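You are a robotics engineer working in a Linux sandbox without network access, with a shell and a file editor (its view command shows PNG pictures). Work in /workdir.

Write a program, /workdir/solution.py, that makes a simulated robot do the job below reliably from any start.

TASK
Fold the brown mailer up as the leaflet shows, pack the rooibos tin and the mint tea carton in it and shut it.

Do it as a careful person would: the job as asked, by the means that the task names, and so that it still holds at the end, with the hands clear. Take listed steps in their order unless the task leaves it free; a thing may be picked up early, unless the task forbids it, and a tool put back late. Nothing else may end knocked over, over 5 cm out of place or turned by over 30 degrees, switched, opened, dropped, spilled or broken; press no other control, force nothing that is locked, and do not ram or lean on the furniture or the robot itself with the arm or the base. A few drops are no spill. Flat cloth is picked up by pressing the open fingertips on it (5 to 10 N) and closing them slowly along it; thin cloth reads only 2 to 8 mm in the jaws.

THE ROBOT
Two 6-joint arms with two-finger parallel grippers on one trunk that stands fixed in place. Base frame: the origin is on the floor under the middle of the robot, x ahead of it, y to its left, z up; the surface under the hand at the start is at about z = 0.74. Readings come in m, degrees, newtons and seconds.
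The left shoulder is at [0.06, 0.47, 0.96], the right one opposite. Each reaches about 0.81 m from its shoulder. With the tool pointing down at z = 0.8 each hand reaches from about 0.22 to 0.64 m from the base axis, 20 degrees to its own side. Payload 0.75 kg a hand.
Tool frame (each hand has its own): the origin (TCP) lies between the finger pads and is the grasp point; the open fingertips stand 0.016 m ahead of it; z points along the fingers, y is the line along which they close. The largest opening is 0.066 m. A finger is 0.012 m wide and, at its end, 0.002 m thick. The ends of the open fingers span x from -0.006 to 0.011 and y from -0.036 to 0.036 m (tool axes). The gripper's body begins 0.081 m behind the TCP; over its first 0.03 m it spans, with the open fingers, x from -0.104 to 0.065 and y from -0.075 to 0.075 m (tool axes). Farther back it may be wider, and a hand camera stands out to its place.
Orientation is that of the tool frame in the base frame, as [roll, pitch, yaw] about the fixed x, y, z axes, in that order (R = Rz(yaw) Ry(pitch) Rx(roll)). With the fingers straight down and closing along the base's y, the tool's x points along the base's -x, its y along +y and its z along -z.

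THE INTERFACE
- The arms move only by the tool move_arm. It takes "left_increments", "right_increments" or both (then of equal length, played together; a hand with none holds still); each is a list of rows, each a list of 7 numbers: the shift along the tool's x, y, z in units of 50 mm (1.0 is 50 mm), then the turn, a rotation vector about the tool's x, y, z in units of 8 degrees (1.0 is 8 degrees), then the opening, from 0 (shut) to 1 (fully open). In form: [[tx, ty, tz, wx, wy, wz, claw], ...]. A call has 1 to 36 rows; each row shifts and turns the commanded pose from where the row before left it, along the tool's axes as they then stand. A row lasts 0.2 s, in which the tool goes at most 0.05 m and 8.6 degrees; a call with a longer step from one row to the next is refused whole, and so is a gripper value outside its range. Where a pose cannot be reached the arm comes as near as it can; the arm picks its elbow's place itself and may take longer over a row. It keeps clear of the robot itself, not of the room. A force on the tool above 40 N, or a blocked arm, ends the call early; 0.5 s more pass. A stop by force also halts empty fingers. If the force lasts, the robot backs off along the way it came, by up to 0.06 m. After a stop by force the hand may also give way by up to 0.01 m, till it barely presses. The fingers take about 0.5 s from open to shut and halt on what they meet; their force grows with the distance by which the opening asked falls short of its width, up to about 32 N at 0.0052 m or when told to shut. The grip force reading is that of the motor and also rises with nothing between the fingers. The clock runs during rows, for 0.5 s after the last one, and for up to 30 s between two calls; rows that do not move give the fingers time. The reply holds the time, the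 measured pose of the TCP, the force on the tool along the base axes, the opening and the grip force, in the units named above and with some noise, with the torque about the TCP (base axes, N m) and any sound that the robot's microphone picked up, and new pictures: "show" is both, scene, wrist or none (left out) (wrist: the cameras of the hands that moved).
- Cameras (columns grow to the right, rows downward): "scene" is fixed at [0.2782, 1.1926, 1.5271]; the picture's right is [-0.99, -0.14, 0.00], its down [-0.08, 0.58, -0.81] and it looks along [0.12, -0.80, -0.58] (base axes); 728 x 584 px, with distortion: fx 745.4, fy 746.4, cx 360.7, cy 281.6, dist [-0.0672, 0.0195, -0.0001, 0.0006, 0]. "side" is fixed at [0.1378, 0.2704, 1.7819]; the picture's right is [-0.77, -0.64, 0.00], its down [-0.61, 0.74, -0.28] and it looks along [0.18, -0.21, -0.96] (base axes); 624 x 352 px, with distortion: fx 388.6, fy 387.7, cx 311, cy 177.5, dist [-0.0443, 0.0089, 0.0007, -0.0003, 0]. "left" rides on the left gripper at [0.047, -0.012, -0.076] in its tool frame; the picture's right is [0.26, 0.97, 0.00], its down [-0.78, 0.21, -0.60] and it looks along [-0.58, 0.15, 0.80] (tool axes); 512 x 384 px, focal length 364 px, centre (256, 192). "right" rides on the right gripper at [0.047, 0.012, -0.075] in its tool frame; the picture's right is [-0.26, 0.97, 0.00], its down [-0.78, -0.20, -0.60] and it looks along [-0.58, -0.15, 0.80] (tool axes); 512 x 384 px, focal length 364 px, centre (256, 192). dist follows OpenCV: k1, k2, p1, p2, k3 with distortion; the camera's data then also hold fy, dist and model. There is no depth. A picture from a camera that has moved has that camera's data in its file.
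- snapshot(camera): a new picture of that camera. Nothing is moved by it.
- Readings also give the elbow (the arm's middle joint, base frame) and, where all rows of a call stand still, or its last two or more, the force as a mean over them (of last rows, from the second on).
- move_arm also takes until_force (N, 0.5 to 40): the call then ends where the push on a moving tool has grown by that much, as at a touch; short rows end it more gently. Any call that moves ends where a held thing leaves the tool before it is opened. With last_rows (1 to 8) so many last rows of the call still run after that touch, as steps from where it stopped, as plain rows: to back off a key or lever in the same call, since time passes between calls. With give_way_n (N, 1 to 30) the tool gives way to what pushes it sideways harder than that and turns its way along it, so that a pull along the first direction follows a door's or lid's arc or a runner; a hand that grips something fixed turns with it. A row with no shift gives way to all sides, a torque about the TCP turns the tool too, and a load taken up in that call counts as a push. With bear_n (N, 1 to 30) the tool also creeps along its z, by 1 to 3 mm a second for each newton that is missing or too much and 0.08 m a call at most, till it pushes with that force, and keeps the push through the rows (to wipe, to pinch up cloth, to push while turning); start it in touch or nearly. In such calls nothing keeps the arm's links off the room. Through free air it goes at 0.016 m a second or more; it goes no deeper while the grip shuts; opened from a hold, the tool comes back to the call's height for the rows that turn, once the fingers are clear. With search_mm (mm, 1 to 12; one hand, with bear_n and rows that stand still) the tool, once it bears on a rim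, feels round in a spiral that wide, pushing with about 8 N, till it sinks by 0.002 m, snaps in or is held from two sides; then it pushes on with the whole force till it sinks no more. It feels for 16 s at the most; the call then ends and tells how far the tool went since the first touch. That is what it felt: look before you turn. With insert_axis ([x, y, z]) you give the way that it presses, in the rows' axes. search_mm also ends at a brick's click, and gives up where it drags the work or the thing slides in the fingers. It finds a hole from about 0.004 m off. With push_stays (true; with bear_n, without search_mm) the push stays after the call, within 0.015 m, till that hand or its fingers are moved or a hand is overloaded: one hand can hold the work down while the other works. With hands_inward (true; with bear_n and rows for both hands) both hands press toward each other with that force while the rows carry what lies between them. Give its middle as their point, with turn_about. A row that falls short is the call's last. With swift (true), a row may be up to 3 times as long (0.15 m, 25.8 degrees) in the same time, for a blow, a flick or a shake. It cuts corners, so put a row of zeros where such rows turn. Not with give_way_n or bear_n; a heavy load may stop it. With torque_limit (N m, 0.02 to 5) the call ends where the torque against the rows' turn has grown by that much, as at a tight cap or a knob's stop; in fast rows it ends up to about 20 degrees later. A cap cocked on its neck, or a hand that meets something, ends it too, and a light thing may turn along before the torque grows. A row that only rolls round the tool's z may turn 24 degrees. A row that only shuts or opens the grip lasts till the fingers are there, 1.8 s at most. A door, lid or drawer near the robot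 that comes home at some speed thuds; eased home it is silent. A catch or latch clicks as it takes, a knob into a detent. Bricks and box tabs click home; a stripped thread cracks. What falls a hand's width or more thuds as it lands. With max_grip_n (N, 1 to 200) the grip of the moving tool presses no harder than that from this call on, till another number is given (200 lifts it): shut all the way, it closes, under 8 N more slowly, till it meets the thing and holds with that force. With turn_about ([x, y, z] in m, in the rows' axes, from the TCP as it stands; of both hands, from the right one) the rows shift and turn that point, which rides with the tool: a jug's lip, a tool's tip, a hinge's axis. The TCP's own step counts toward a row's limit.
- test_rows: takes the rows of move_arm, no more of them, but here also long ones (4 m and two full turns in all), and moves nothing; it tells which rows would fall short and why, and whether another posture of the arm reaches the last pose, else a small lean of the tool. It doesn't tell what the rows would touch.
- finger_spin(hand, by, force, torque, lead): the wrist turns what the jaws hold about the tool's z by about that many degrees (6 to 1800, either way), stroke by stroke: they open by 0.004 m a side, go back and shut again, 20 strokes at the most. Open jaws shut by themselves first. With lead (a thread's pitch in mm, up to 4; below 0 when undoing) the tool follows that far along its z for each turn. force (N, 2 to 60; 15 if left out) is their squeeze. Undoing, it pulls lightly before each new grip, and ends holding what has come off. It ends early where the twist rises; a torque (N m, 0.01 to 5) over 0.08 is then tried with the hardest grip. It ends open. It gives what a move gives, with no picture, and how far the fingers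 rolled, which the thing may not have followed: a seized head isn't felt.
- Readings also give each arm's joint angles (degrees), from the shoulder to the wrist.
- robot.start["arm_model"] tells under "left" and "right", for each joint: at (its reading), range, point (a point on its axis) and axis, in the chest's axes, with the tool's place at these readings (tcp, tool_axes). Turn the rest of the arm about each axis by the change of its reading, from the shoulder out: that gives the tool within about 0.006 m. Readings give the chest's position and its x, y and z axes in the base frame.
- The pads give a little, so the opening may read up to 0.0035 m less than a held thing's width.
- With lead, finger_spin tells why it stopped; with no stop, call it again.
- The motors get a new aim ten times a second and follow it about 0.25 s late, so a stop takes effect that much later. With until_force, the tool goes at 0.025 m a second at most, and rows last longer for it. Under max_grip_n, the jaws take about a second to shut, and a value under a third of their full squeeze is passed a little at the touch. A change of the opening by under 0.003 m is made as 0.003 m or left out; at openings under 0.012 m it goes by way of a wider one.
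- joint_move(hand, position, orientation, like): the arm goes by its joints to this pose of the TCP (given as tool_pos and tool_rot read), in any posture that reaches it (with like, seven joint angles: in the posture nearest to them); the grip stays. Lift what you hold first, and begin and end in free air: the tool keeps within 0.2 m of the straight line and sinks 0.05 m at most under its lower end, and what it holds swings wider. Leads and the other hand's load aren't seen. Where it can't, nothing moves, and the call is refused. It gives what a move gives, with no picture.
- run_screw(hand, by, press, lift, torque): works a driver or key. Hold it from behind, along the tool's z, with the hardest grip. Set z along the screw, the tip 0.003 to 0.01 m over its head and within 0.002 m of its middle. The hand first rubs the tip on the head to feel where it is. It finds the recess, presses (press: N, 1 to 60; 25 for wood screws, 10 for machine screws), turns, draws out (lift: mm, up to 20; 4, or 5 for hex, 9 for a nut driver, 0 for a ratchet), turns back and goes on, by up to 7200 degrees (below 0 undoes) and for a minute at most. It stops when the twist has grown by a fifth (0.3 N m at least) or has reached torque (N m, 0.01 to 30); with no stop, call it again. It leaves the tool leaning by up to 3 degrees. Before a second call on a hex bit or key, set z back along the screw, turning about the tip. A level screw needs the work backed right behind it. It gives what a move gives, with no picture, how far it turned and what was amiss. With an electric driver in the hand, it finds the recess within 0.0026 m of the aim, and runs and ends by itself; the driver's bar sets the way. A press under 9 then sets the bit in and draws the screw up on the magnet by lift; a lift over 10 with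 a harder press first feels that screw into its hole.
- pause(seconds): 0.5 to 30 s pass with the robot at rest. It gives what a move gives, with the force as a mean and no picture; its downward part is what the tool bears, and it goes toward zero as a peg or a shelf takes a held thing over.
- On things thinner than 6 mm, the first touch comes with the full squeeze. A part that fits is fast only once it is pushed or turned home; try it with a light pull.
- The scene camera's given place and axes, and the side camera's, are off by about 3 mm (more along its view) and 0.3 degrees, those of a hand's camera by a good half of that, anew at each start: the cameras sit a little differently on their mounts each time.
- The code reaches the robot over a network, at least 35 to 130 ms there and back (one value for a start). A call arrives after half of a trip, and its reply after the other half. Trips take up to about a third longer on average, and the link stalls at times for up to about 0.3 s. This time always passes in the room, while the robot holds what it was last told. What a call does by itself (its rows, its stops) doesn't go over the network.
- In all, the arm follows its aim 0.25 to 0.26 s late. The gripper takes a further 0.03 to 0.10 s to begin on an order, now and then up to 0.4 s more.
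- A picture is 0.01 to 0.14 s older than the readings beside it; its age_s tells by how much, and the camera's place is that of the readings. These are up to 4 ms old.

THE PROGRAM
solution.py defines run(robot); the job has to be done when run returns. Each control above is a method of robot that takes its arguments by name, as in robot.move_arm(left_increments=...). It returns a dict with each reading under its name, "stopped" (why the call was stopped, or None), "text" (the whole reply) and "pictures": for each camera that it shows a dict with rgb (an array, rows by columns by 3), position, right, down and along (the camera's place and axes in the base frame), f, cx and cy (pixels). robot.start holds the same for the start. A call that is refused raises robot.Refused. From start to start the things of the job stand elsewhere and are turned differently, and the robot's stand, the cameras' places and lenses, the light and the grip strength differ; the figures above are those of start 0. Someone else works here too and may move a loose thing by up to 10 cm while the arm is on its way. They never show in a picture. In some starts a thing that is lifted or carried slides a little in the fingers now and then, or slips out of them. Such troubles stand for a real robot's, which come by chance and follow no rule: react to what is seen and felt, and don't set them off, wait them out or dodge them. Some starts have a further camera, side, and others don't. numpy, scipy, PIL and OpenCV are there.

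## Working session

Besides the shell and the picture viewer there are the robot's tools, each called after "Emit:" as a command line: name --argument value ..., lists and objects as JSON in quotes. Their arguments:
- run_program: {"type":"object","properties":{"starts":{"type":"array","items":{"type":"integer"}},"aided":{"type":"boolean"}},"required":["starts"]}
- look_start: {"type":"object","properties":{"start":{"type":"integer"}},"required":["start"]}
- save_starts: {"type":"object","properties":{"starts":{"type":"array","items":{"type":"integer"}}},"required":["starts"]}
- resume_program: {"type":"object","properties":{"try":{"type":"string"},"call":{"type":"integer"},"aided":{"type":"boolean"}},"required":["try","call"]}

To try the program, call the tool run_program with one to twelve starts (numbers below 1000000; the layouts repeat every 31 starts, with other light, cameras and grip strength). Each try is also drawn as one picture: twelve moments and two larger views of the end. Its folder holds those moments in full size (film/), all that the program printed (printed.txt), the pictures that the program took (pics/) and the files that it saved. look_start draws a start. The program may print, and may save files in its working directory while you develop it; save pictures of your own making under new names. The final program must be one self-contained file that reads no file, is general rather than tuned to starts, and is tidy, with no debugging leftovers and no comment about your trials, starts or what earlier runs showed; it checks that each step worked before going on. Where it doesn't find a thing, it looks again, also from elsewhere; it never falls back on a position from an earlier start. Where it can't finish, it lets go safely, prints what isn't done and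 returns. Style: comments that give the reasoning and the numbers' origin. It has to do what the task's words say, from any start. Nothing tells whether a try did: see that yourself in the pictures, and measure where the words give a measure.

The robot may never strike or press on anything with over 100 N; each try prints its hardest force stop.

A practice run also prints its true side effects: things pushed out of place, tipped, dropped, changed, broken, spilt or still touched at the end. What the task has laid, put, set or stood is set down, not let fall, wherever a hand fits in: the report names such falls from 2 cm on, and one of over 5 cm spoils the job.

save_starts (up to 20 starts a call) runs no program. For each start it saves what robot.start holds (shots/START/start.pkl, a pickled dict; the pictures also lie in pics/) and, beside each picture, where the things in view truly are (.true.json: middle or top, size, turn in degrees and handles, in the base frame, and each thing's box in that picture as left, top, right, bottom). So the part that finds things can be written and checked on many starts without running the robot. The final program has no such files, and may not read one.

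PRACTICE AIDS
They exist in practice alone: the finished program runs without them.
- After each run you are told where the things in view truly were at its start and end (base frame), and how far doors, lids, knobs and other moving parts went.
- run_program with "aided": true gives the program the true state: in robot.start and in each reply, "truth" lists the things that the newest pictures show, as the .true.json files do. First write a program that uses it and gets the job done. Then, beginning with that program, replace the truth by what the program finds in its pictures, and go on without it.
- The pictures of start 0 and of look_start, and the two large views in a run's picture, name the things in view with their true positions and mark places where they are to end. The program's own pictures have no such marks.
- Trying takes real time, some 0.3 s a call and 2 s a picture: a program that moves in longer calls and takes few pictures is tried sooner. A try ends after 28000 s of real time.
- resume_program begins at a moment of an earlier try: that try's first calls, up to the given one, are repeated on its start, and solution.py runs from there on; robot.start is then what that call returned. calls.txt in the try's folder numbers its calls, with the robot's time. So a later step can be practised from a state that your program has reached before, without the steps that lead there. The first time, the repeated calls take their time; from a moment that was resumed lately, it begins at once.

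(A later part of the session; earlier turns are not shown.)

```bash
cd /workdir && cat src/1_geometry.py src/2_arm.py src/3_card.py
```

```text
"""Folds a die-cut mailer, packs the rooibos tin and the mint tea carton in it, and shuts it.

The mailer is modelled as rigid panels on hinges. One filter fits its pose and hinge angles, and the
errors of the arms' readings, to the pictures. Every fold is a path given in the mailer's own frame;
it is followed by a look, and is repeated if the look shows that it has not held.

Lengths are in metres and angles in degrees, unless a name or a comment says otherwise.
"""
import re
from contextlib import suppress

import cv2
import numpy as np
from scipy.ndimage import map_coordinates
from scipy.optimize import minimize
from scipy.spatial.transform import Rotation

SIDES = ('left', 'right')
X, Y, Z = np.eye(3)
NO_FORCE = np.zeros(3)
TABLE = 0.74


class Trouble(Exception):
    """A step has gone wrong; it may be tried again."""


class Unfinished(Exception):
    """A step has failed too often."""


# ---------------------------------------------------------------------------------------------------
# Poses (4 x 4 matrices)
# ---------------------------------------------------------------------------------------------------

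def pose(p, R=np.eye(3)):
    T = np.eye(4)
    T[:3, :3], T[:3, 3] = R, p
    return T


def inv(T):
    return pose(-T[:3, :3].T @ T[:3, 3], T[:3, :3].T)


def apply(T, points):
    return np.asarray(points, float) @ T[:3, :3].T + T[:3, 3]


def unit(v):
    return np.asarray(v, float) / np.linalg.norm(v)


def cs(angle):
    return np.cos(np.radians(angle)), np.sin(np.radians(angle))


def rodrigues(vector):
    return cv2.Rodrigues(np.asarray(vector, float))[0]


def turn(axis, angle):
    return rodrigues(unit(axis) * np.radians(angle))


def rotvec(R):
    return Rotation.from_matrix(R).as_rotvec()


def frame(z, x=None, y=None):
    """The rotation with this z axis whose x (or y) axis is nearest to the one given."""
    z = unit(z)
    x = unit(np.cross(y, z)) if x is None else unit(x - z * np.dot(x, z))
    return np.array([x, np.cross(z, x), z]).T


def tilt(azimuth, lean, yaw):
    """A hand with its fingers down, turned by yaw, then leant so that they point toward the azimuth.

    At yaw 0 the jaws close along y and the camera is on the -x side; at yaw 180 it is on the +x side.
    """
    c, s = cs(azimuth)
    return turn([s, -c, 0], lean) @ turn(Z, yaw) @ np.diag([-1.0, 1.0, -1.0])


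def at(p, R, tool_point):
    """The tool's pose with the orientation R that puts a point of the tool at p."""
    return pose(np.asarray(p, float) - R @ tool_point, R)


def on_table(x, y, yaw=0.0):
    return pose([x, y, TABLE], turn(Z, yaw))


def shifted(T, x=0.0, y=0.0, z=0.0):
    return pose(T[:3, 3] + [x, y, z], T[:3, :3])


def backed(T, distance):
    """The pose drawn back along the fingers."""
    return T @ pose([0, 0, -distance])


def nudged(T, twist):
    """The pose moved in its own frame by three shifts and a rotation vector."""
    return T @ pose(twist[:3], rodrigues(twist[3:]))


def between(A, B, t):
    return pose(A[:3, 3] * (1 - t) + B[:3, 3] * t, A[:3, :3] @ rodrigues(rotvec(A[:3, :3].T @ B[:3, :3]) * t))


def gap(A, B):
    """Distance and angle between two poses."""
    return np.linalg.norm(A[:3, 3] - B[:3, 3]), np.degrees(np.linalg.norm(rotvec(A[:3, :3].T @ B[:3, :3])))


def sign(side):
    return 1 if side == 'left' else -1


def sided(side, T):
    """A pose of the left hand, mirrored if it is meant for the right one."""
    M = np.diag([1.0, sign(side), 1.0, 1.0])
    return M @ T @ M


def blend(table, t):
    """Row t of a table, for any t between its first and last row."""
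    return [np.interp(t, np.arange(len(table)), column) for column in np.transpose(table)]


def quarters(first, last):
    """Quarter steps through a table, from just after the row first to the row last."""
    return np.arange(first, last, 0.25) + 0.25


# ---------------------------------------------------------------------------------------------------
# The arms and hands
# ---------------------------------------------------------------------------------------------------

OPEN = 0.066
# The fingers' ends are 16.4 mm ahead of the TCP and span x = -1.7 ... 7.8 mm (measured in the hand
# cameras' pictures). TIP is the middle between them.
TIP = np.array([0.003, 0, 0.0164])
TIP_HALF_WIDTH = 0.0048
# Boxes round the left hand's rail, wrist, bracket and camera, and round one shut finger (mm, tool axes).
BODY_BOXES = np.array([[(-35, -77, -112), (27, 77, -70)], [(-35, -25, -215), (25, 25, -112)],
                       [(-112, -22, -150), (-35, 22, -93)], [(27, -30, -97), (63, 8, -72)]]) / 1e3
FINGER_BOXES = np.array([[(-26, 5, -70), (24, 32, -40)], [(-18, 3, -40), (17, 22, -10)],
                         [(-10, 0, -10), (13, 12, 16)]]) / 1e3
BOX_EDGES = np.array([p for p in np.ndindex(4, 4, 4) if sum(v in (0, 3) for v in p) >= 2]) / 3
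BODY_POINTS = len(BODY_BOXES) * len(BOX_EDGES)
# The plate that carries the arms ends at this x, between these heights.
PLATE_X, PLATE_Z = 0.178, (0.783, 0.833)
# Torque that bends each joint by a radian, from the lag of the readings under known pushes.
STIFFNESS = np.degrees([2.8, 4.6, 4.0, 1.4, 0.9, 0.3])


def pad(finger, opening=OPEN):
    """The end of the inner face of the finger on the tool's +y (1) or -y (-1) side."""
    return TIP + finger * opening / 2 * Y


def hand_boxes(side, opening):
    finger = FINGER_BOXES + opening / 2 * Y
    return np.sort(np.concatenate([BODY_BOXES * [1, sign(side), 1], finger, finger * [1, -1, 1]]), 1)


def hand_points(side, opening):
    """Points on the edges of the hand's boxes; the first BODY_POINTS are not on the fingers."""
    boxes = hand_boxes(side, opening)
    return (boxes[:, None, 0] + BOX_EDGES * (boxes[:, 1] - boxes[:, 0])[:, None]).reshape(-1, 3)


def distance_to_hand(points, side, T, opening):
    p, boxes = apply(inv(T), points)[:, None], hand_boxes(side, opening)
    return np.maximum(boxes[:, 0] - p, p - boxes[:, 1]).max(2).min()


def distance_to_plate(points):
    return np.max([points[:, 0] - PLATE_X, points[:, 2] - PLATE_Z[1], PLATE_Z[0] - points[:, 2]], 0).min()


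class Chain:
    """An arm's kinematics. Joint angles are in radians."""
    JOINTS = [0, 1, 3, 4, 5, 6]  # the third of the seven listed joints never turns

    def __init__(self, model, chest):
        pick = lambda key: np.array(model[key], float)[self.JOINTS]
        self.home, self.limits, self.points = np.radians(pick('at')), np.radians(pick('range')), pick('point') + chest
        self.axes = np.array([unit(a) for a in pick('axis')])
        self.cross = np.array([np.cross(np.eye(3), a) for a in self.axes])
        U, _, V = np.linalg.svd(np.transpose(model['tool_axes']))
        self.tool = pose(np.add(model['tcp'], chest), U @ V)

    def place(self, q):
        """The tool's pose, and a point on each joint's axis and that axis."""
        d = (q - self.home)[:, None, None]
        turns = np.eye(3) + np.sin(d) * self.cross + (1 - np.cos(d)) * (self.cross @ self.cross)
        R, p, points, axes = np.eye(3), np.zeros(3), np.empty((6, 3)), np.empty((6, 3))
        for i in range(6):
            points[i], axes[i] = R @ self.points[i] + p, R @ self.axes[i]
            R = R @ turns[i]
            p = points[i] - R @ self.points[i]
        return pose(p, R) @ self.tool, points, axes

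    def fk(self, q):
        return self.place(q)[0]

    def jacobian(self, q):
        T, points, axes = self.place(q)
        return T, np.vstack([np.cross(axes, T[:3, 3] - points).T, axes.T])

    def ik(self, T, q):
        q = np.array(q, float)
        for _ in range(40):
            now, J = self.jacobian(q)
            error = np.r_[T[:3, 3] - now[:3, 3], rotvec(T[:3, :3] @ now[:3, :3].T)]
            if abs(error).max() < 1e-6:
                break
            step = J.T @ np.linalg.solve(J @ J.T + 1e-6 * np.eye(6), error)
            q += step * min(1, 0.4 / abs(step).max())
        return q

    def posture(self, T):
        """Joint angles for a pose, with the elbow up and the wrist bent down."""
        wrist = T[:3, 3] - 0.2 * T[:3, 2] - self.points[0]
        guesses = [np.array([-np.arctan2(wrist[1], wrist[0]), 0.5, 1.4, 0, 1.2, roll])
                   for roll in np.radians(np.arange(-180, 180, 60))]
        q = self.ik(T, min(guesses, key=lambda g: gap(self.fk(g), T)[1]))
        if q[4] < 0:
            q[3:] = q[3] + np.pi, -q[4], q[5] + np.pi
        return (q + np.pi) % (2 * np.pi) - np.pi

    def room(self, q):
        """Degrees left to the nearest joint limit."""
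        return np.degrees(np.minimum(q - self.limits[:, 0], self.limits[:, 1] - q).min())

    def lead(self, q, way):
        """How far each joint's aim must lead it when it turns up (way 1) or down (-1) against its friction.

        The figures are the lags read in slow free moves. The shoulder's grow with its load, which is
        taken as 0.85 kg at the elbow and 1.25 kg at the wrist.
        """
        points = self.place(q)[1]
        load = np.hypot(*(points[[2, 4]] - points[1])[:, :2].T) @ [0.85, 1.25] * 9.81 - 6.9
        up = np.array([0.17, 0.75 - 0.15 * load, 0.45, 0.15, 0.1, 0.15])
        down = np.array([-0.17, -1.58 - 0.25 * load, -0.48, -0.22, -0.38, -0.12])
        return np.radians((up + down) / 2 + way * (up - down) / 2)


# ---------------------------------------------------------------------------------------------------
# The mailer. Its frame has the origin under the middle of its floor, X toward the lid and Y to the left.
# ---------------------------------------------------------------------------------------------------

THICK = 0.0028
# Distances of the creases and free edges from the origin in the flat blank, measured in pictures of it.
WALL, FRONT_EDGE, LID, TUCK = 0.0565, 0.119, 0.1195, 0.2292       # along X
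EAR, WING, WING_EDGE = 0.095, 0.087, 0.1413                       # along Y
OUTER, TOP, INNER, INNER_EDGE = 0.0983, 0.1614, 0.1681, 0.2286    # along Y


def make_panels():
    """For each panel: its parent, a point on its crease, the crease's axis, and its outline (mm)."""
    def arc(x, y, radius, first, last):
        return [(x + radius * c, y + radius * s) for c, s in map(cs, np.linspace(first, last, 5))]

    def whole(half):
        return half + [(x, -y) for x, y in half[::-1]]

    panels = {'base': (None, None, None, whole([(-56.5, 98.3), (56.5, 98.3)])),
              'front': ('base', -WALL * X, Y, whole(arc(-119, 0, 10, 0, 90) + [(-119, 95), (-56.5, 95)])),
              'back': ('base', WALL * X, -Y, whole([(56.5, 95), (119.5, 95)])),
              'lid': ('back', LID * X, -Y, whole([(119.5, 88), (229.2, 88)])),
              'tuck': ('lid', TUCK * X, -Y, whole([(229.2, 83.3)] + arc(268, 65.3, 18, 90, 0)))}
    ear = [(59, 95), (59, 142.7), (63, 146.6), (101, 146.6), (115.6, 120.5), (117.5, 95)]
    wing = [(121.7, 88), (126, 101), (137.5, 115.7), (152.5, 130), (168.7, 141.3), (204.5, 141.3), (223, 88)]
    inner = [(53.1, 168.1), (51, 228.6), (40, 228.6), (38, 231.6), (21, 231.6), (19, 228.6)]
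    for side in SIDES:
        for name, parent, crease, outline in (
                ('front ear', 'front', EAR, [(-x, y) for x, y in ear]),
                ('back ear', 'back', EAR, ear),
                ('wing', 'lid', WING, wing),
                ('outer', 'base', OUTER, [(-57.5, 98.3), (-57.5, 161.4), (57.5, 161.4), (57.5, 98.3)]),
                ('top', side + ' outer', TOP, [(-53.3, 161.4), (-53.1, 168.1), (53.1, 168.1), (53.3, 161.4)]),
                ('inner', side + ' top', INNER, [(-x, y) for x, y in inner] + inner[::-1])):
            k = sign(side)
            panels[f'{side} {name}'] = (parent, k * crease * Y, k * X, [(x, k * y) for x, y in outline])
    return panels


PANELS = make_panels()
HINGES = list(PANELS)[1:]
OUTLINES = {name: np.c_[np.array(p[3]) / 1e3, np.zeros(len(p[3]))] for name, p in PANELS.items()}
# The four slots in the floor that take the inner walls' tabs (mm).
SLOTS = [[(x * 18, y * 89.5), (x * 41, y * 89.5), (x * 41, y * 93.5), (x * 18, y * 93.5)]
         for x in (1, -1) for y in (1, -1)]


def fold(radians):
    """Each panel's pose: it takes points of the flat blank (z = 0 in mid-card) to the mailer's frame."""
    poses = {'base': pose(THICK / 2 * Z)}
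    for name, angle in zip(HINGES, radians):
        parent, point, axis, _ = PANELS[name]
        R = rodrigues(axis * angle)
        poses[name] = poses[parent] @ pose(point - R @ point, R)
    return poses


def panel(name, **angles):
    """The pose of one panel (the left one of a pair) when the named hinges stand at these angles."""
    poses = fold(np.radians([angles.get(hinge.replace('left ', ''), 0) for hinge in HINGES]))
    return poses.get(name, poses.get('left ' + name))


def make_edges():
    """Points 4 mm apart along the cut edges and creases: panel, hinge (-1: none), point, tangent, outward."""
    rows = []
    for k, (name, (parent, _, _, outline)) in enumerate(PANELS.items()):
        for hole, polygon in [(False, outline)] + [(True, slot) for slot in SLOTS if name == 'base']:
            corners = np.array(polygon, float)
            sense = np.sign(cv2.contourArea(np.float32(corners), True)) * (-1 if hole else 1)
            for a, b in zip(corners, np.roll(corners, -1, 0)):
                length = np.linalg.norm(b - a)
                if length < 3.5:
                    continue
                along, n = (b - a) / length, max(1, int(length / 4))
                out = np.array([along[1], -along[0]]) * sense
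                for p in a + (np.arange(n)[:, None] + 0.5) / n * (b - a):
                    beyond = [other for other in PANELS if other != name and cv2.pointPolygonTest(
                        np.float32(PANELS[other][3]), tuple(map(float, p + 0.7 * out)), False) >= 0]
                    if not beyond:
                        hinge = -1
                    elif parent == beyond[0] or PANELS[beyond[0]][0] == name:
                        hinge = HINGES.index(name if parent == beyond[0] else beyond[0])
                    else:
                        continue
                    rows.append((k, hinge, *p / 1e3, 0, *along, 0, *out, 0))
    return np.array(rows)


def lineage(name):
    return [] if name == 'base' else [name] + lineage(PANELS[name][0])


def half_planes(outline):
    p = cv2.convexHull(np.float32(outline[:, :2]))[:, 0].astype(float)
    along = np.roll(p, -1, 0) - p
    normals = np.c_[along[:, 1], -along[:, 0]] / np.linalg.norm(along, axis=1)[:, None]
    return normals, (normals * p).sum(1)


EDGES = make_edges()
CARRIES = np.array([[hinge in lineage(name) for hinge in HINGES] for name in PANELS])
HALF_PLANES = {name: half_planes(outline) for name, outline in OUTLINES.items()}


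def beyond_outline(name, points):
    """How far points in a panel's plane lie outside it (negative: inside)."""
    normals, offsets = HALF_PLANES[name]
    return (points[:, :2] @ normals.T - offsets).max(1)


def spread_over(name):
    """Points 6 mm apart all over a panel."""
    low, high = OUTLINES[name].min(0), OUTLINES[name].max(0)
    grid = np.stack(np.meshgrid(*(np.linspace(a, b, int((b - a) / 0.006) + 1) for a, b in zip(low, high))), -1)
    return grid.reshape(-1, 3)[beyond_outline(name, grid.reshape(-1, 3)) < 1e-4]


CARD_POINTS = {name: spread_over(name) for name in PANELS}


def first_hit(poses, eye, points, own):
    """How far along the ray from the eye to each point (1: at the point) it first meets another panel."""
    first = np.full(len(points), np.inf)
    for k, (name, T) in enumerate(poses.items()):
        start = apply(inv(T), eye)
        ray = apply(inv(T), points) - start
        t = (np.sign(start[2]) * THICK / 2 - start[2]) / np.where(abs(ray[:, 2]) < 1e-9, 1e-9, ray[:, 2])
        hit = (t > 0) & (t < first) & (own != k) & (beyond_outline(name, start + t[:, None] * ray) < 0.0005)
        first[hit] = t[hit]
    return first
```

```bash
cd /workdir && cat src/4_sight.py
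```

```text
# ---------------------------------------------------------------------------------------------------
# Sight
# ---------------------------------------------------------------------------------------------------

# Length and width of the two things to pack, and their common height, measured in pictures of them.
GOODS = {'rooibos tin': (0.080, 0.050), 'mint tea carton': (0.086, 0.046)}
GOODS_HEIGHT = 0.018
# The hand cameras' places on the tools, from the robot's description.
MOUNTS = {side: pose([0.0471, -0.0124 * sign(side), -0.0752],
                     frame([-0.5768, 0.1528 * sign(side), 0.8025], x=np.array([0.256 * sign(side), 0.9667, 0])))
          for side in SIDES}
# Three edges of the open +y finger that its camera sees, and three points that bound the finger's root.
FINGER_EDGES = np.array([[(-1.7, 33, 16.4), (7.8, 33, 16.4)], [(-1.7, 33, 16.4), (-18.2, 37.5, -30)],
                         [(7.8, 36.3, 16.4), (17.4, 55.6, -30)]]) / 1e3
FINGER_ROOT = np.array([(23, 38, -55), (-27, 40, -55), (23, 66, -55)]) / 1e3
# Maps of the table have cells of 5 mm and cover all that the arms can reach.
CELL, MAP_CORNER = 0.005, np.array([-0.15, -0.75])
MAP = np.stack(np.meshgrid(np.arange(220), np.arange(300), indexing='ij'), -1) * CELL + MAP_CORNER


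def cells(points):
    return tuple(np.clip(np.round((points[:, :2] - MAP_CORNER) / CELL), 0, np.subtract(MAP.shape[:2], 1)).astype(int).T)


def lens(picture, points):
    """Pixels (as array indices) of points given in the camera's own frame."""
    z = np.maximum(points[..., 2], 1e-3)
    x, y = points[..., 0] / z, points[..., 1] / z
    if 'dist' in picture:
        k1, k2, p1, p2, k3 = picture['dist']
        r = np.minimum(x * x + y * y, 2)
        gain = 1 + k1 * r + k2 * r ** 2 + k3 * r ** 3
        x, y = (x * gain + 2 * p1 * x * y + p2 * (r + 2 * x * x), y * gain + p1 * (r + 2 * y * y) + 2 * p2 * x * y)
    return np.stack([x * picture['f'] + picture['cx'], y * picture.get('fy', picture['f']) + picture['cy']], -1) - 0.5


def sample(image, pixels):
    return map_coordinates(image, [pixels[..., 1], pixels[..., 0]], order=1, cval=np.nan)


def paint(image, corners):
    cv2.fillPoly(image, [np.int32(corners * 8)], 1, cv2.LINE_8, 3)


def goods_corners(name):
    length, width = GOODS[name]
    return (np.array(list(np.ndindex(2, 2, 2))) - [0.5, 0.5, 0]) * [length, width, GOODS_HEIGHT]


def normals_of(tangents):
    return np.c_[tangents[:, 1], -tangents[:, 0]] / (np.linalg.norm(tangents, axis=1)[:, None] + 1e-12)


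class View:
    """A picture, the readings it was taken at, and what each of its pixels shows.

    Colours are log(red / green) and log(blue / green) less those of the green table, which takes out
    both shade and the camera's cast. The card then lies near (0.3, -0.17), the tin near (0.8, -0.05)
    and the carton near (-0.35, -0.37).
    """

    def __init__(self, name, picture, tints, q=None, width=None):
        self.name, self.picture, self.q, self.width = name, picture, q, width
        logs = np.log(cv2.GaussianBlur(picture['rgb'].astype(np.float32), (0, 0), 0.7) + 4)
        self.light, self.red = logs[..., 1], logs[..., 0] - logs[..., 1]
        colour = cv2.GaussianBlur(np.dstack([self.red, logs[..., 2] - logs[..., 1]]), (0, 0), 1.0)
        r, b = colour.transpose(2, 0, 1)
        greenish = (abs(r + 0.17) < 0.15) & (abs(r + b + 0.29) < 0.11) & (self.light > np.log(70))
        if name not in tints and greenish.mean() > 0.03:
            tints[name] = np.median(colour[greenish], 0)
        r, b = (colour - tints.get(name, (-0.14, -0.12))).transpose(2, 0, 1)
        self.card = (r > 0.19) & (r < 0.6) & (b < -0.08) & (b > -0.6) & (self.light > np.log(30))
        self.table = (abs(r) < 0.085) & (abs(b) < 0.07) & (self.light > np.log(40))
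        self.goods = {'rooibos tin': (r > 0.4) & (b > -0.22 * r), 'mint tea carton': (r < -0.12) & (b < -0.13)}
        self.fingers = self.find_fingers()
        self.label = np.float32(self.card * 1.0 - self.table) * ~self.fingers
        self.small = cv2.resize(self.label, None, fx=1 / 4, fy=1 / 4, interpolation=cv2.INTER_AREA)

    def find_fingers(self):
        """Where a hand camera's own fingers are, with a margin of 8 pixels."""
        mask = np.zeros(self.light.shape, np.uint8)
        if self.name in SIDES:
            finger = np.vstack([FINGER_EDGES.reshape(-1, 3), FINGER_ROOT]) - (OPEN - self.width) / 2 * Y
            for k in (1, -1):
                hull = cv2.convexHull(np.int32(lens(self.picture, apply(inv(MOUNTS[self.name]), finger * [1, k, 1]))))
                cv2.fillPoly(mask, [hull], 1)
                cv2.polylines(mask, [hull], True, 1, 16)
        return mask > 0

    def find_edges(self, pixels, normals, reach):
        """How far along each normal an evenly lit face of card ends, and whether it does within reach."""
        d = np.arange(-reach - 4, reach + 2.1, 0.5)
        line = pixels[:, None] + d[None, :, None] * normals[:, None]
        aside = 1.5 * normals_of(normals)[:, None]
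        light, red, card = ((sample(image, line - aside) + sample(image, line) + sample(image, line + aside)) / 3
                            for image in (self.light, self.red, np.float32(self.card)))
        i = np.arange(8, len(d) - 4)
        even = np.exp(-((light[:, i - 8] - light[:, i - 4]) / 0.12) ** 2)
        contrast = abs(light[:, i - 2] - light[:, i + 2]) + 2 * np.maximum(red[:, i - 2] - red[:, i + 2], 0)
        strength = np.nan_to_num(contrast * card[:, i - 6] * even)
        slope = np.nan_to_num(np.hypot(light[:, i - 1] - light[:, i + 1], red[:, i - 1] - red[:, i + 1]))
        peak = np.zeros(slope.shape, bool)
        peak[:, 1:-1] = (slope[:, 1:-1] >= slope[:, :-2]) & (slope[:, 1:-1] > slope[:, 2:])
        row, best = np.arange(len(pixels)), (np.minimum(strength, 0.4) * peak * np.exp(-0.5 * (d[i] / reach) ** 2)).argmax(1)
        found = peak[row, best] & (strength[row, best] > 0.09)
        best = np.clip(best, 1, len(i) - 2)
        a, b, c = (slope[row, best + k] for k in (-1, 0, 1))
        return d[i][best] + 0.25 * np.clip((a - c) / (a - 2 * b + c - 1e-9), -2, 2), found


class World:
    """A Kalman filter over the arms' joint offsets, the cameras' mounts, and the mailer's pose and hinges.

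    The hands lie some degrees from where they are read. Nearly all of that is a constant offset of each
    joint, which views of the blank from a few postures fix to within a millimetre at the fingertips.
    """
    OFFSETS = {'left': slice(0, 6), 'right': slice(12, 18)}
    CAMERAS = {'left': slice(6, 12), 'right': slice(18, 24), 'scene': slice(24, 30), 'side': slice(30, 36)}
    MAILER, ANGLES, SIZE = slice(36, 39), slice(39, 55), 55

    def __init__(self, start):
        self.chain = {side: Chain(start['arm_model'][side], start['chest position']) for side in SIDES}
        # The first doubts are the errors that the robot's description gives.
        arm = [*np.radians([1.5, 1.5, 1.5, 3, 3, 3]), 0.0012, 0.0012, 0.002, 0.003, 0.003, 0.003]
        fixed = [0.003, 0.003, 0.006, 0.006, 0.006, 0.006]
        self.x = np.zeros(self.SIZE)
        self.P = np.diag(np.square(arm * 2 + fixed * 2 + [0.1, 0.1, 0.5] + [1e-4] * len(HINGES)))

    def mailer(self, x=None):
        x, y, yaw = (self.x if x is None else x)[self.MAILER]
        return on_table(x, y, np.degrees(yaw))

    def panels(self, x=None):
        x = self.x if x is None else x
        mailer = self.mailer(x)
        return {name: mailer @ T for name, T in fold(x[self.ANGLES]).items()}

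    def slot(self, hinge):
        return self.ANGLES.start + HINGES.index(hinge)

    def angle(self, hinge):
        return np.degrees(self.x[self.slot(hinge)])

    def reset(self, i, value, doubt):
        self.P[i, :] = self.P[:, i] = 0
        self.x[i], self.P[i, i] = value, doubt ** 2

    def expect(self, angles, doubt=5):
        for hinge, angle in angles.items():
            self.reset(self.slot(hinge), np.radians(angle), np.radians(doubt))

    def expect_mailer(self, T, doubt):
        """Set the mailer's pose; it turns by about 7 radians for each metre that it is shifted by mishap."""
        values = *T[:2, 3], np.arctan2(T[1, 0], T[0, 0])
        for i, value, scale in zip(range(self.MAILER.start, self.MAILER.stop), values, (1, 1, 7)):
            self.reset(i, value, doubt * scale)

    def camera(self, view, x=None):
        x = self.x if x is None else x
        if view.name in SIDES:
            T = self.chain[view.name].fk(view.q + x[self.OFFSETS[view.name]]) @ MOUNTS[view.name]
        else:
            T = pose(view.picture['position'], frame(view.picture['along'], x=np.array(view.picture['right'])))
        return nudged(T, x[self.CAMERAS[view.name]])

    # Coarse fit: the model's silhouette against the pixels of card and of table, at a quarter of the size.

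    def silhouettes(self, views, x):
        panels = self.panels(x)
        for view in views:
            mask, to_camera = np.zeros(view.small.shape, np.uint8), inv(self.camera(view, x))
            for name, T in panels.items():
                points = apply(to_camera @ T, OUTLINES[name])
                if points[:, 2].max() > 0.02:
                    points[:, 2] = np.maximum(points[:, 2], 0.02)
                    paint(mask, (lens(view.picture, points) + 0.5) / 4 - 0.5)
            yield view, mask

    def cover(self, views, x):
        return sum((mask * view.small).sum() for view, mask in self.silhouettes(views, x))

    def mismatch(self, views, x):
        """The share of the model that lies on bare table, plus that of a band round it that shows card."""
        counts = np.zeros(4)
        for view, mask in self.silhouettes(views, x):
            core = cv2.erode(mask, np.ones((3, 3), np.uint8)) > 0
            band = cv2.dilate(mask, np.ones((11, 11), np.uint8)) > cv2.dilate(mask, np.ones((3, 3), np.uint8))
            counts += [(view.small[core] < -0.5).sum(), (view.small[core] > 0.5).sum(),
                       (view.small[band] > 0.5).sum(), (view.small[band] < -0.5).sum()]
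        if counts[1] < 100:
            return 1.0
        return counts[0] / counts[:2].sum() + counts[2] / max(counts[2:].sum(), 1)

    def search(self, views, x, rounds=8, n=100):
        """Cross-entropy search for the best cover, along those doubts that move the outline visibly."""
        root = np.linalg.cholesky(self.P + 1e-14 * np.eye(self.SIZE))
        J = np.vstack([self.jacobian(view, x, *self.edges(view, x, hide=False)) for view in views]) @ root
        if not len(J):
            return x
        _, pixels, directions = np.linalg.svd(J / np.sqrt(len(J)), full_matrices=False)
        basis = root @ directions[:max(1, (pixels > 1.5).sum())].T
        score = lambda y: self.cover(views, x + basis @ y) - 8 * y @ y
        rng, mean, spread = np.random.default_rng(0), np.zeros(basis.shape[1]), 1.5 * np.eye(basis.shape[1])
        best = mean
        for _ in range(rounds):
            top = np.array(sorted(rng.multivariate_normal(mean, spread, n), key=score)[-n // 8:])
            move = top.mean(0) - mean
            spread = 0.35 * spread + 0.65 * np.atleast_2d(np.cov(top.T, bias=True)) + 0.3 * np.outer(move, move)
            mean = mean + move
            best = max(best, top[-1], mean, key=score)
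        return x + basis @ best

    def scan(self, views, x, hinges):
        """Try each hinge over its whole range; it leaves its expected angle only for a clearly better cover."""
        x = x.copy()
        for hinge in hinges:
            i = self.slot(hinge)

            def score(angle):
                x[i] = angle
                return self.cover(views, x) - 25 * min(abs(angle - self.x[i]) / np.radians(15), 1)
            x[i] = max([self.x[i], *np.radians(np.arange(-40 * ('ear' in hinge), 121, 4))], key=score)
        return x

    # Fine fit: the model's edges against the edges in the pictures.

    def edges(self, view, x, hide=True):
        """The edge points that the view should show: place, panel, pixel and outward normal in the picture."""
        camera, panels = self.camera(view, x), self.panels(x)
        to_camera, eye = inv(camera), camera[:3, 3]
        owner, hinge = EDGES[:, :2].T.astype(int)
        poses = np.array(list(panels.values()))[owner]
        points, along, out = (np.einsum('nij,nj->ni', poses[:, :3, :3], EDGES[:, i:i + 3]) for i in (2, 5, 8))
        points += poses[:, :3, 3]
        facing = (poses[:, :3, 2] * (eye - points)).sum(1) / np.linalg.norm(eye - points, axis=1)
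        points += poses[:, :3, 2] * (np.sign(facing) * THICK / 2)[:, None]
        local = apply(to_camera, points)
        pixels = lens(view.picture, local)
        # A face seen at under 10 degrees is too thin, and a crease shows only from 35 degrees on.
        shown = ((local[:, 2] > 0.03) & (pixels > 4).all(1) & (pixels < np.subtract(view.light.shape[::-1], 5)).all(1)
                 & (abs(facing) > 0.17) & ((hinge < 0) | (abs(x[self.ANGLES][hinge]) > 0.6)))
        shown[shown] &= ~view.fingers[tuple(pixels[shown, ::-1].astype(int).T)]
        if hide:
            shown[shown] &= first_hit(panels, eye, points[shown], owner[shown]) > 1 - 0.0015 / local[shown, 2]
        points, pixels = points[shown], pixels[shown]
        along, out = (lens(view.picture, apply(to_camera, points + 1e-4 * v[shown])) - pixels for v in (along, out))
        normals = normals_of(along)
        return points, owner[shown], pixels, normals * np.sign((out * normals).sum(1))[:, None]

    def jacobian(self, view, x, points, owner, pixels, normals):
        """By how many pixels each edge point moves along its normal for a change of each unknown."""
        camera, J = self.camera(view, x), np.zeros((len(points), self.SIZE))
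        local = apply(inv(camera), points)
        gain = np.stack([((lens(view.picture, local + 1e-6 * e) - pixels) * normals).sum(1) / 1e-6
                         for e in np.eye(3)], 1) @ camera[:3, :3].T
        about = lambda axis, point: (np.cross(axis, points - point) * gain).sum(1)
        J[:, self.CAMERAS[view.name]] = -np.column_stack(
            [gain @ camera[:3, :3], *(about(axis, camera[:3, 3]) for axis in camera[:3, :3].T)])
        if view.name in SIDES:
            _, joints, axes = self.chain[view.name].place(view.q + x[self.OFFSETS[view.name]])
            J[:, self.OFFSETS[view.name]] = -np.column_stack(list(map(about, axes, joints)))
        J[:, self.MAILER] = np.c_[gain[:, :2], about(Z, self.mailer(x)[:3, 3])]
        panels = self.panels(x)
        for i, hinge in enumerate(HINGES):
            T, (_, point, axis, _) = panels[hinge], PANELS[hinge]
            J[:, self.slot(hinge)] = about(T[:3, :3] @ axis, apply(T, point)) * CARRIES[owner, i]
        return J

    def refine(self, views, start, prior):
        """Iterated robust Kalman update. Returns how many edge points fit, the state and its covariance.

        Each picture gets a pose error of its own (0.4 mm, 0.07 degrees), so that none is trusted too far.
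        """
        n, extra = self.SIZE, np.zeros(6 * len(views))
        z, z0 = np.r_[start, extra], np.r_[prior, extra]
        known = np.diag(np.r_[np.zeros(n), np.tile([0.0004] * 3 + [0.0012] * 3, len(views)) ** -2.0])
        known[:n, :n] = np.linalg.inv(self.P)
        for reach in (12, 7, 4, 3):
            rows, errors = [], []
            for i, view in enumerate(views):
                points, owner, pixels, normals = self.edges(view, z[:n])
                J = np.zeros((len(points), len(z)))
                J[:, :n] = self.jacobian(view, z[:n], points, owner, pixels, normals)
                J[:, n + 6 * i:n + 6 * i + 6] = J[:, self.CAMERAS[view.name]]
                error, found = view.find_edges(pixels + normals * (J[:, n:] @ z[n:])[:, None], normals, reach)
                rows.append(J[found])
                errors.append(error[found])
            J, error, change, scale = np.vstack(rows), np.concatenate(errors), np.zeros(len(z)), reach / 3.5
            for _ in range(10):
                weight = (1 + ((error - J @ change) / scale) ** 2) ** -2 / max(scale, 1.2) ** 2
                information = known + J.T @ (J * weight[:, None])
                change = np.linalg.solve(information, J.T @ (weight * error) - known @ (z - z0))
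            z += change
        return (abs(error - J @ change) < 1.3).sum(), z[:n], np.linalg.inv(information)[:n, :n]

    def look(self, views, hinges=(), rounds=8, guesses=()):
        """Fit the state to the views, if it can be made to match them.

        The hinges named may be anywhere. Each guess is another set of angles that they are likely to have.
        """
        starts, fits = [self.scan(views, self.x, hinges)], []
        starts.append(self.scan(views, self.search(views, starts[0], rounds), hinges))
        for guess in guesses:
            starts.append(starts[1].copy())
            starts[-1][[self.slot(hinge) for hinge in guess]] = np.radians(list(guess.values()))
        for start in starts:
            prior = self.x.copy()
            for hinge in hinges:
                prior[self.slot(hinge)] = start[self.slot(hinge)]
            count, x, P = self.refine(views, start, prior)
            fits.append((count * (1 - 3 * self.mismatch(views, x)), x, P))
        merit, x, P = max(fits, key=lambda fit: fit[0])
        good = bool(merit > 20 and self.mismatch(views, x) < 0.1)
        if good:
            self.x, self.P = x, P
        return good

    def fit_mount(self, view):
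        """The fingers' edges are fixed to the tool, so they show how its camera sits on it."""
        lines = FINGER_EDGES - (OPEN - view.width) / 2 * Y
        lines = np.concatenate([lines, lines * [1, -1, 1]])
        along = np.repeat(lines[:, 1] - lines[:, 0], 8, 0)
        points = np.repeat(lines[:, 0], 8, 0) + np.tile(np.linspace(0.15, 0.8, 8), 6)[:, None] * along
        inside = np.repeat([[0.001, 0.041, -0.005], [0.001, -0.041, -0.005]], 24, 0)
        project = lambda mount, p: lens(view.picture, apply(inv(nudged(MOUNTS[view.name], mount)), p))
        i, grey, change = self.CAMERAS[view.name], np.exp(view.light), np.zeros(self.SIZE)
        for reach in (14, 5):
            mount = (self.x + change)[i]
            pixels = project(mount, points)
            normals = normals_of(project(mount, points + 1e-3 * along) - pixels)
            normals *= np.sign(((pixels - project(mount, inside)) * normals).sum(1))[:, None]
            d = np.arange(-reach, reach, 0.25)
            grey_at = lambda k: sample(grey, pixels[:, None] + (d + k)[None, :, None] * normals[:, None])
            rise = np.nan_to_num(grey_at(0.7) - grey_at(-0.7)) * (grey_at(-3) < 90)  # the fingers are dark
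            found = rise.max(1) > 8
            J = np.zeros((found.sum(), self.SIZE))
            J[:, i] = np.stack([((project(mount + 1e-6 * e, points) - pixels) * normals).sum(1) / 1e-6
                                for e in np.eye(6)], 1)[found]
            error, weight = d[rise.argmax(1)][found] + J @ change, np.ones(len(J))
            for _ in range(6):
                P = np.linalg.inv(np.linalg.inv(self.P) + J.T @ (J * weight[:, None]) / 4)
                change = P @ (J.T @ (weight * error)) / 4
                weight = (1 + ((error - J @ change) / 1.5) ** 2) ** -2
        self.x, self.P = self.x + change, P

    # Searches over the whole table.

    def plan(self, view, image):
        """An image of the view's size, laid out as a map of the table."""
        local = apply(inv(self.camera(view)), np.dstack([MAP, np.full(MAP.shape[:2], TABLE + THICK / 2)]))
        pixels = np.float32(np.where(local[..., 2:] > 0.03, lens(view.picture, local), -9))
        return cv2.remap(np.float32(image), pixels[..., 0], pixels[..., 1], cv2.INTER_LINEAR)

    def find_blank(self, views):
        """Match the flat blank's outline, with a rim of table 30 mm wide, at every place and turn."""
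        seen, matches = np.float32(sum(self.plan(view, view.label) for view in views).clip(-1, 1)), []
        for yaw in range(-90, 91, 3):
            shape = np.zeros((131, 131), np.uint8)
            for outline in OUTLINES.values():
                paint(shape, (outline @ turn(Z, yaw).T / CELL + 65)[:, 1::-1])
            template = np.float32(2.0 * shape - cv2.dilate(shape, np.ones((13, 13), np.uint8)))
            _, match, _, (j, i) = cv2.minMaxLoc(cv2.matchTemplate(seen, template, cv2.TM_CCORR))
            matches.append((match, *MAP[i + 65, j + 65], yaw))
        self.expect_mailer(on_table(*max(matches)[1:]), 0.012)

    def find_goods(self, view, name, floor=TABLE):
        """The best fit of a thing lying at that height to a patch of its colour: (overlap, pose).

        The hull of the patch takes in the pale label. The overlap is 1 for a perfect fit.
        """
        camera, (height, width) = self.camera(view), view.light.shape
        border = np.float32([(0, 0), (width - 1, 0), (width - 1, height - 1), (0, height - 1)])
        mask = cv2.morphologyEx(np.uint8(view.goods[name]), cv2.MORPH_CLOSE, np.ones((5, 5), np.uint8))
        patches = sorted(cv2.findContours(mask, cv2.RETR_EXTERNAL, cv2.CHAIN_APPROX_SIMPLE)[0], key=cv2.contourArea)
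        lying = lambda v: pose([v[0] / 1e3, v[1] / 1e3, floor], turn(Z, v[2]))
        best = 0.0, None
        for patch in patches[-4:]:
            hull = np.float32(cv2.convexHull(patch))

            def misfit(v):
                outline = cv2.convexHull(np.float32(lens(view.picture, apply(inv(camera) @ lying(v), goods_corners(name)))))
                both = cv2.intersectConvexConvex(outline, hull)[0]
                return -both / (cv2.intersectConvexConvex(outline, border)[0] + cv2.contourArea(hull) - both)
            if cv2.contourArea(hull) < 40:
                continue
            centre = (hull[:, 0].mean(0) - [view.picture['cx'], view.picture['cy']]) / view.picture['f']
            ray = camera[:3, :3] @ [*centre, 1]
            place = camera[:3, 3] + ray * (floor + GOODS_HEIGHT / 2 - camera[2, 3]) / ray[2]
            if ray[2] > -0.1 or not (0.1 < place[0] < 0.75 and abs(place[1]) < 0.7):
                continue
            for guess in sorted(([*place[:2] * 1e3, yaw] for yaw in range(0, 180, 15)), key=misfit)[:2]:
                simplex = np.vstack([guess, guess + np.diag([10, 10, 12])])
                fit = minimize(misfit, guess, method='Nelder-Mead', options={'initial_simplex': simplex, 'xatol': 0.2})
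                best = max(best, (-fit.fun, lying(fit.x)), key=lambda b: b[0])
        return best
```

```bash
cd /workdir && cat src/5_motion.py
```

```text
# ---------------------------------------------------------------------------------------------------
# Motion
# ---------------------------------------------------------------------------------------------------

# From here a hand is clear of the mailer in any state, and its camera takes in the whole of it.
WATCH = pose([0, 0.25, 0.12], tilt(-90, 25, -90))


class Hand:
    """One arm. Its poses and forces are given in the mailer's frame, and as if it were the left arm."""

    def __init__(self, bot, side):
        self.bot, self.side, self.world, self.chain = bot, side, bot.world, bot.world.chain[side]
        self.read(bot.robot.start)
        self.restart()
        self.opening = self.width

    def read(self, reply):
        R = Rotation.from_euler('xyz', reply[self.side + '_tool_rot'], degrees=True).as_matrix()
        self.measured = pose(reply[self.side + '_tool_pos'], R)
        rough = np.radians(reply[self.side + '_joint angles'])[Chain.JOINTS]
        self.reading = self.chain.ik(self.measured, rough)  # the pose is read more finely than the joints
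        self.width = reply[self.side + '_gripper_width']
        self.moment = np.array(reply[self.side + '_moment'])

    def restart(self):
        """Take the measured pose for the commanded one, as the robot does when it stops a move."""
        self.commanded, self.q, self.force, self.way = self.measured, self.reading, NO_FORCE, np.zeros(6)

    @property
    def other(self):
        return self.bot.hands[1 - SIDES.index(self.side)]

    @property
    def offsets(self):
        return self.world.x[World.OFFSETS[self.side]]

    def true_pose(self, q):
        return self.chain.fk(q + self.offsets)

    def to_base(self, T):
        return self.world.mailer() @ sided(self.side, T)

    def from_base(self, T):
        return sided(self.side, inv(self.world.mailer()) @ T)

    @property
    def now(self):
        return self.from_base(self.true_pose(self.reading))

    @property
    def post(self):
        """Where the hand watches from. It follows the mailer, but not its turn and not far aside."""
        x, y = self.world.mailer()[:2, 3]
        return self.from_base(on_table(max(x, 0.31), np.clip(y, -0.05, 0.05)) @ sided(self.side, WATCH))

    def hinge(self, name):
        """The hinge of that name; of a pair, the one on this hand's side."""
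        return name if name in HINGES else f'{self.side} {name}'

    def angle(self, name):
        return self.world.angle(self.hinge(name))

    def plan(self):
        return Plan(self)

    def commands(self, steps):
        """For each step of a plan, the poses to command (within a row's limits) and the opening.

        The joints are springs with friction, so the command leads the wanted pose by the friction's lag
        and by the deflection that gives the wanted force. That sets forces far better than they are read.
        """
        out, A = [], self.commanded
        settled = (self.q if self.force.any() else self.reading).copy()
        least = np.radians(0.08)
        for q, opening, F in steps:
            T, J = self.chain.jacobian(q)
            bend, more = (J.T @ np.r_[f, np.cross(T[:3, :3] @ TIP, f)] / STIFFNESS for f in (F, F - self.force))
            # A push that only eases keeps its lead; reversing that would let go altogether.
            moves, loads = abs(q - settled) > least, (abs(more) > least) & ((F - self.force) @ F >= 0)
            self.way = np.where(moves, np.sign(q - settled), np.where(loads, np.sign(more), self.way))
            settled[moves] = q[moves]
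            B = self.chain.fk(q + self.chain.lead(q, self.way) + bend)
            distance, angle = gap(A, B)
            n = int(np.ceil(max(distance / 0.049, angle / 7.9, 1e-9)))
            out.append([(between(A, B, (k + 1) / n), opening) for k in range(n)])
            A, self.q, self.opening, self.force = B, q, opening, F
        return out

    def row(self, T, opening):
        """The row of move_arm that takes the commanded pose to T."""
        D, self.commanded = inv(self.commanded) @ T, T
        claw = float(np.clip(opening / OPEN, 0, 1))
        return [*(D[:3, 3] / 0.05).tolist(), *(np.degrees(rotvec(D[:3, :3])) / 8).tolist(), claw]


class Plan:
    """A hand's next moves, built up by chained calls.

    Each step lasts 0.2 s and holds the joint readings to reach, the opening, and the force that the
    fingertips are to exert. An opening or a push stays until another one is given.
    """

    def __init__(self, hand):
        self.hand, self.steps = hand, []
        self.q, self.opening, self.force = hand.q, hand.opening, hand.force

    @property
    def end(self):
        return self.hand.from_base(self.hand.true_pose(self.q))

    def add(self, q, opening, force):
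        self.q, self.opening, self.force = q, self.opening if opening is None else opening, force
        self.steps.append((self.q, self.opening, self.force))

    def reaching(self, T, true_q):
        q = true_q - self.hand.offsets
        if gap(self.hand.true_pose(q), T)[0] > 2e-4 or self.hand.chain.room(q) < 2:
            raise Trouble(f'the {self.hand.side} hand cannot reach {T[:3, 3].round(3)}')
        return q

    def line(self, *targets, opening=None, push=None, step=0.025, spin=6):
        """Straight lines through the targets, by at most step, spin and 5 N at a time."""
        hand = self.hand
        for target in targets:
            A, B, F = hand.true_pose(self.q), hand.to_base(target), self.force
            G = F if push is None else hand.world.mailer()[:3, :3] @ (push * [1, sign(hand.side), 1])
            distance, angle = gap(A, B)
            n = max(1, int(np.ceil(max(distance / step, angle / spin, np.linalg.norm(G - F) / 5) - 1e-6)))
            for t in np.arange(1, n + 1) / n:
                T = between(A, B, t)
                self.add(self.reaching(T, hand.chain.ik(T, self.q + hand.offsets)), opening, F + (G - F) * t)
        return self

    def swing(self, target, opening=None):
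        """Even turns of the joints to the target, slower at the end so that the arm does not overrun."""
        chain, start, T = self.hand.chain, self.q, self.hand.to_base(target)
        change = self.reaching(T, chain.posture(T)) - start
        path = [chain.fk(start + change * t) for t in np.linspace(0, 1, 9)]
        n = int(np.ceil(8 * max(max(d / 0.04, a / 7) for d, a in map(gap, path, path[1:]))))
        done = np.cumsum([0.5] + [1] * max(n - 1, 0) + [0.5, 0.2])
        for t in done / done[-1]:
            self.add(start + change * t, opening, NO_FORCE)
        return self

    def retire(self):
        return self.swing(self.hand.post, OPEN)

    def stay(self, n, opening=None):
        for _ in range(n):
            self.add(self.q, opening, self.force)
        return self

    def by(self, x=0.0, y=0.0, z=0.0, **options):
        return self.line(shifted(self.end, x, y, z), **options)

    def back(self, distance, **options):
        return self.line(backed(self.end, distance), **options)

    def relax(self):
        return self.line(self.end, push=NO_FORCE)

    def press(self, T, force):
        return self.line(shifted(T, z=0.006), T, step=0.01).line(T, push=-force * Z)

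    def run(self, **options):
        return self.hand.bot.run(self, **options)


class Bot:
    """The robot: it plays plans, takes pictures and keeps the World up to date."""

    def __init__(self, robot):
        self.robot, self.world = robot, World(robot.start)
        self.hands = self.left, self.right = [Hand(self, side) for side in SIDES]
        self.fixed_cameras = [name for name in robot.start['pictures'] if name not in SIDES]
        self.things = [Thing(name, self) for name in GOODS]
        self.tints, self.locked = {}, set()
        # Maps of where bare table has been seen, and of where either that or card has.
        self.bare, self.clear = np.zeros((2, *MAP.shape[:2]), bool)

    def call(self, control, **arguments):
        try:
            return getattr(self.robot, control)(**arguments)
        except self.robot.Refused as refusal:
            raise Unfinished(f'the robot refused a call: {refusal}')

    def clearance(self, plans, alone=False):
        """The least room between a hand and the table, the robot's plate or (unless alone) the other hand."""
        steps = {hand: [(hand.q, hand.opening, None)] for hand in self.hands}
        steps.update({plan.hand: plan.steps for plan in plans})
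        least = np.inf
        for i in range(max(map(len, steps.values()))):
            places = {hand: (hand.side, hand.true_pose(q), opening) for hand, own in steps.items()
                      for q, opening, _ in [own[min(i, len(own) - 1)]]}
            for hand, (side, T, opening) in places.items():
                points = apply(T, hand_points(side, opening))
                if any(plan.hand is hand for plan in plans):
                    least = min(least, distance_to_plate(points), points[:BODY_POINTS, 2].min() - TABLE)
                if not alone:
                    least = min(least, distance_to_hand(points, *places[hand.other]))
        return least

    def room_to_card(self, hand, q, opening, standing=False):
        """The room between a hand and the mailer, or only those of its parts that stand off the table."""
        card = np.vstack([apply(T, CARD_POINTS[name]) for name, T in self.world.panels().items()])
        card = card[card[:, 2] > TABLE + 0.01] if standing else card
        return distance_to_hand(card, hand.side, hand.true_pose(q), opening) if len(card) else np.inf

    def run(self, *plans, carrying=False, **options):
        """Play the plans together. Returns the number of clicks heard."""
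        if self.clearance(plans) < -0.002:
            raise Trouble('a hand would run into the robot or the table')
        hands, n, aims, clicks = [plan.hand for plan in plans], max(len(plan.steps) for plan in plans), [], 0
        commands = [plan.hand.commands(plan.steps + plan.steps[-1:] * (n - len(plan.steps))) for plan in plans]
        for step in zip(*commands):
            aims += [{hand: poses[min(k, len(poses) - 1)] for hand, poses in zip(hands, step)}
                     for k in range(max(map(len, step)))]
        while aims:
            reply = self.call('move_arm', **options, **{
                hand.side + '_increments': [hand.row(*aim[hand]) for aim in aims[:36]] for hand in aims[0]})
            for hand in self.hands:
                hand.read(reply)
            clicks += reply.get('heard', '').count('click')
            stop = reply['stopped']
            if not stop:
                aims = aims[36:]
            elif 'left the tool' in stop and not carrying:
                # Card that slides between closing jaws counts as lost. The move is taken up where it
                # ended; a hand that was holding still has been eased off too, and has to press again.
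                row = int(re.search(r'row (\d+)', stop).group(1))
                aims = [{**{hand: (hand.commanded, hand.opening) for hand in self.hands}, **aim} for aim in aims[row - 1:]]
                aims[:1] = [{hand: (between(hand.measured, T, t), opening) for hand, (T, opening) in aims[0].items()}
                            for t in (0.33, 0.67, 1)]
                for hand in self.hands:
                    hand.commanded = hand.measured
            else:
                for hand in self.hands:
                    hand.restart()
                raise Trouble(stop)
        return clicks

    def view(self, name, picture):
        hand = dict(zip(SIDES, self.hands)).get(name)
        return View(name, picture, self.tints, *((hand.reading, hand.width) if hand else ()))

    def snap(self, cameras):
        return [self.view(name, self.call('snapshot', camera=name)['pictures'][name]) for name in cameras]

    def look(self, *outcomes, cameras=('left', 'right', 'scene')):
        """Find the mailer again. Each outcome gives angles that the last step may have left hinges at.

        The first outcome is the likeliest, but those hinges may be anywhere, or have stayed as they were.
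        Any other hinge that is bent may have given by a few degrees. The mailer mostly creeps by some
        millimetres; if it is not found there, it is sought as far off as someone may have moved it.
        """
        world, views = self.world, self.snap(cameras)
        free, before = [hinge for hinge in HINGES if hinge not in self.locked], world.mailer()
        expected = outcomes[0] if outcomes else {}
        guesses = [*outcomes[1:], {hinge: world.angle(hinge) for hinge in expected}] if outcomes else []
        world.expect({hinge: world.angle(hinge) for hinge in free if abs(world.angle(hinge)) > 2}, 3)
        world.expect(expected, 8)
        for doubt, hinges in ((0.005, expected), (0.04, expected), (0.005, free), (0.04, free)):
            world.expect({hinge: world.angle(hinge) for hinge in hinges}, 8)
            world.expect_mailer(before, doubt)
            if world.look(views, hinges, 6 if doubt < 0.01 else 14, guesses):
                if gap(before, world.mailer())[0] > 0.012:  # a fit from far off is rough
                    world.expect_mailer(world.mailer(), 0.005)
                    world.look(views, hinges)
                return views
        raise Trouble('the mailer is not seen as expected')

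    def watch(self, *outcomes):
        self.run(*(hand.plan().retire().stay(2) for hand in self.hands))
        for hand in self.hands:
            # In free air a hand comes to rest within 5 mm of its aim, unless its commands have lost count.
            aim = hand.chain.fk(hand.q)
            if gap(hand.measured, aim)[0] > 0.008:
                hand.commanded, hand.q = hand.measured @ inv(aim) @ hand.commanded, hand.reading
        views = self.look(*outcomes)
        for thing in self.things:
            thing.follow(views)

    def withdraw(self):
        """Ease off, let go, and take each hand out by the way that brushes least card."""
        self.run(*(hand.plan().relax().stay(2) for hand in self.hands))
        holding = [hand for hand in self.hands if hand.width - hand.opening > 0.001]
        if holding:
            self.run(*(hand.plan().stay(4, min(hand.width + 0.02, OPEN)) for hand in holding), max_grip_n=200)
        for hand in self.hands:
            ways = []
            for back, out, up in ((0, 0, 0), (0.08, 0, 0), (0, 0, 0.09), (0, 0.08, 0.02), (0.04, 0.03, 0.08),
                                  (0, 0.03, 0), (0.12, 0, 0.02), (0, 0.06, 0.08)):
                try:
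                    plan = hand.plan().back(back, step=0.01).by(y=out, z=up, step=0.01).swing(hand.post)
                except Trouble:
                    continue
                brushed = sum(max(0.004 - self.room_to_card(hand, q, opening), 0) for q, opening, _ in plan.steps)
                if self.clearance([plan]) > -0.002:
                    ways.append((brushed, plan))
            if ways:
                min(ways, key=lambda way: way[0])[1].run()
```

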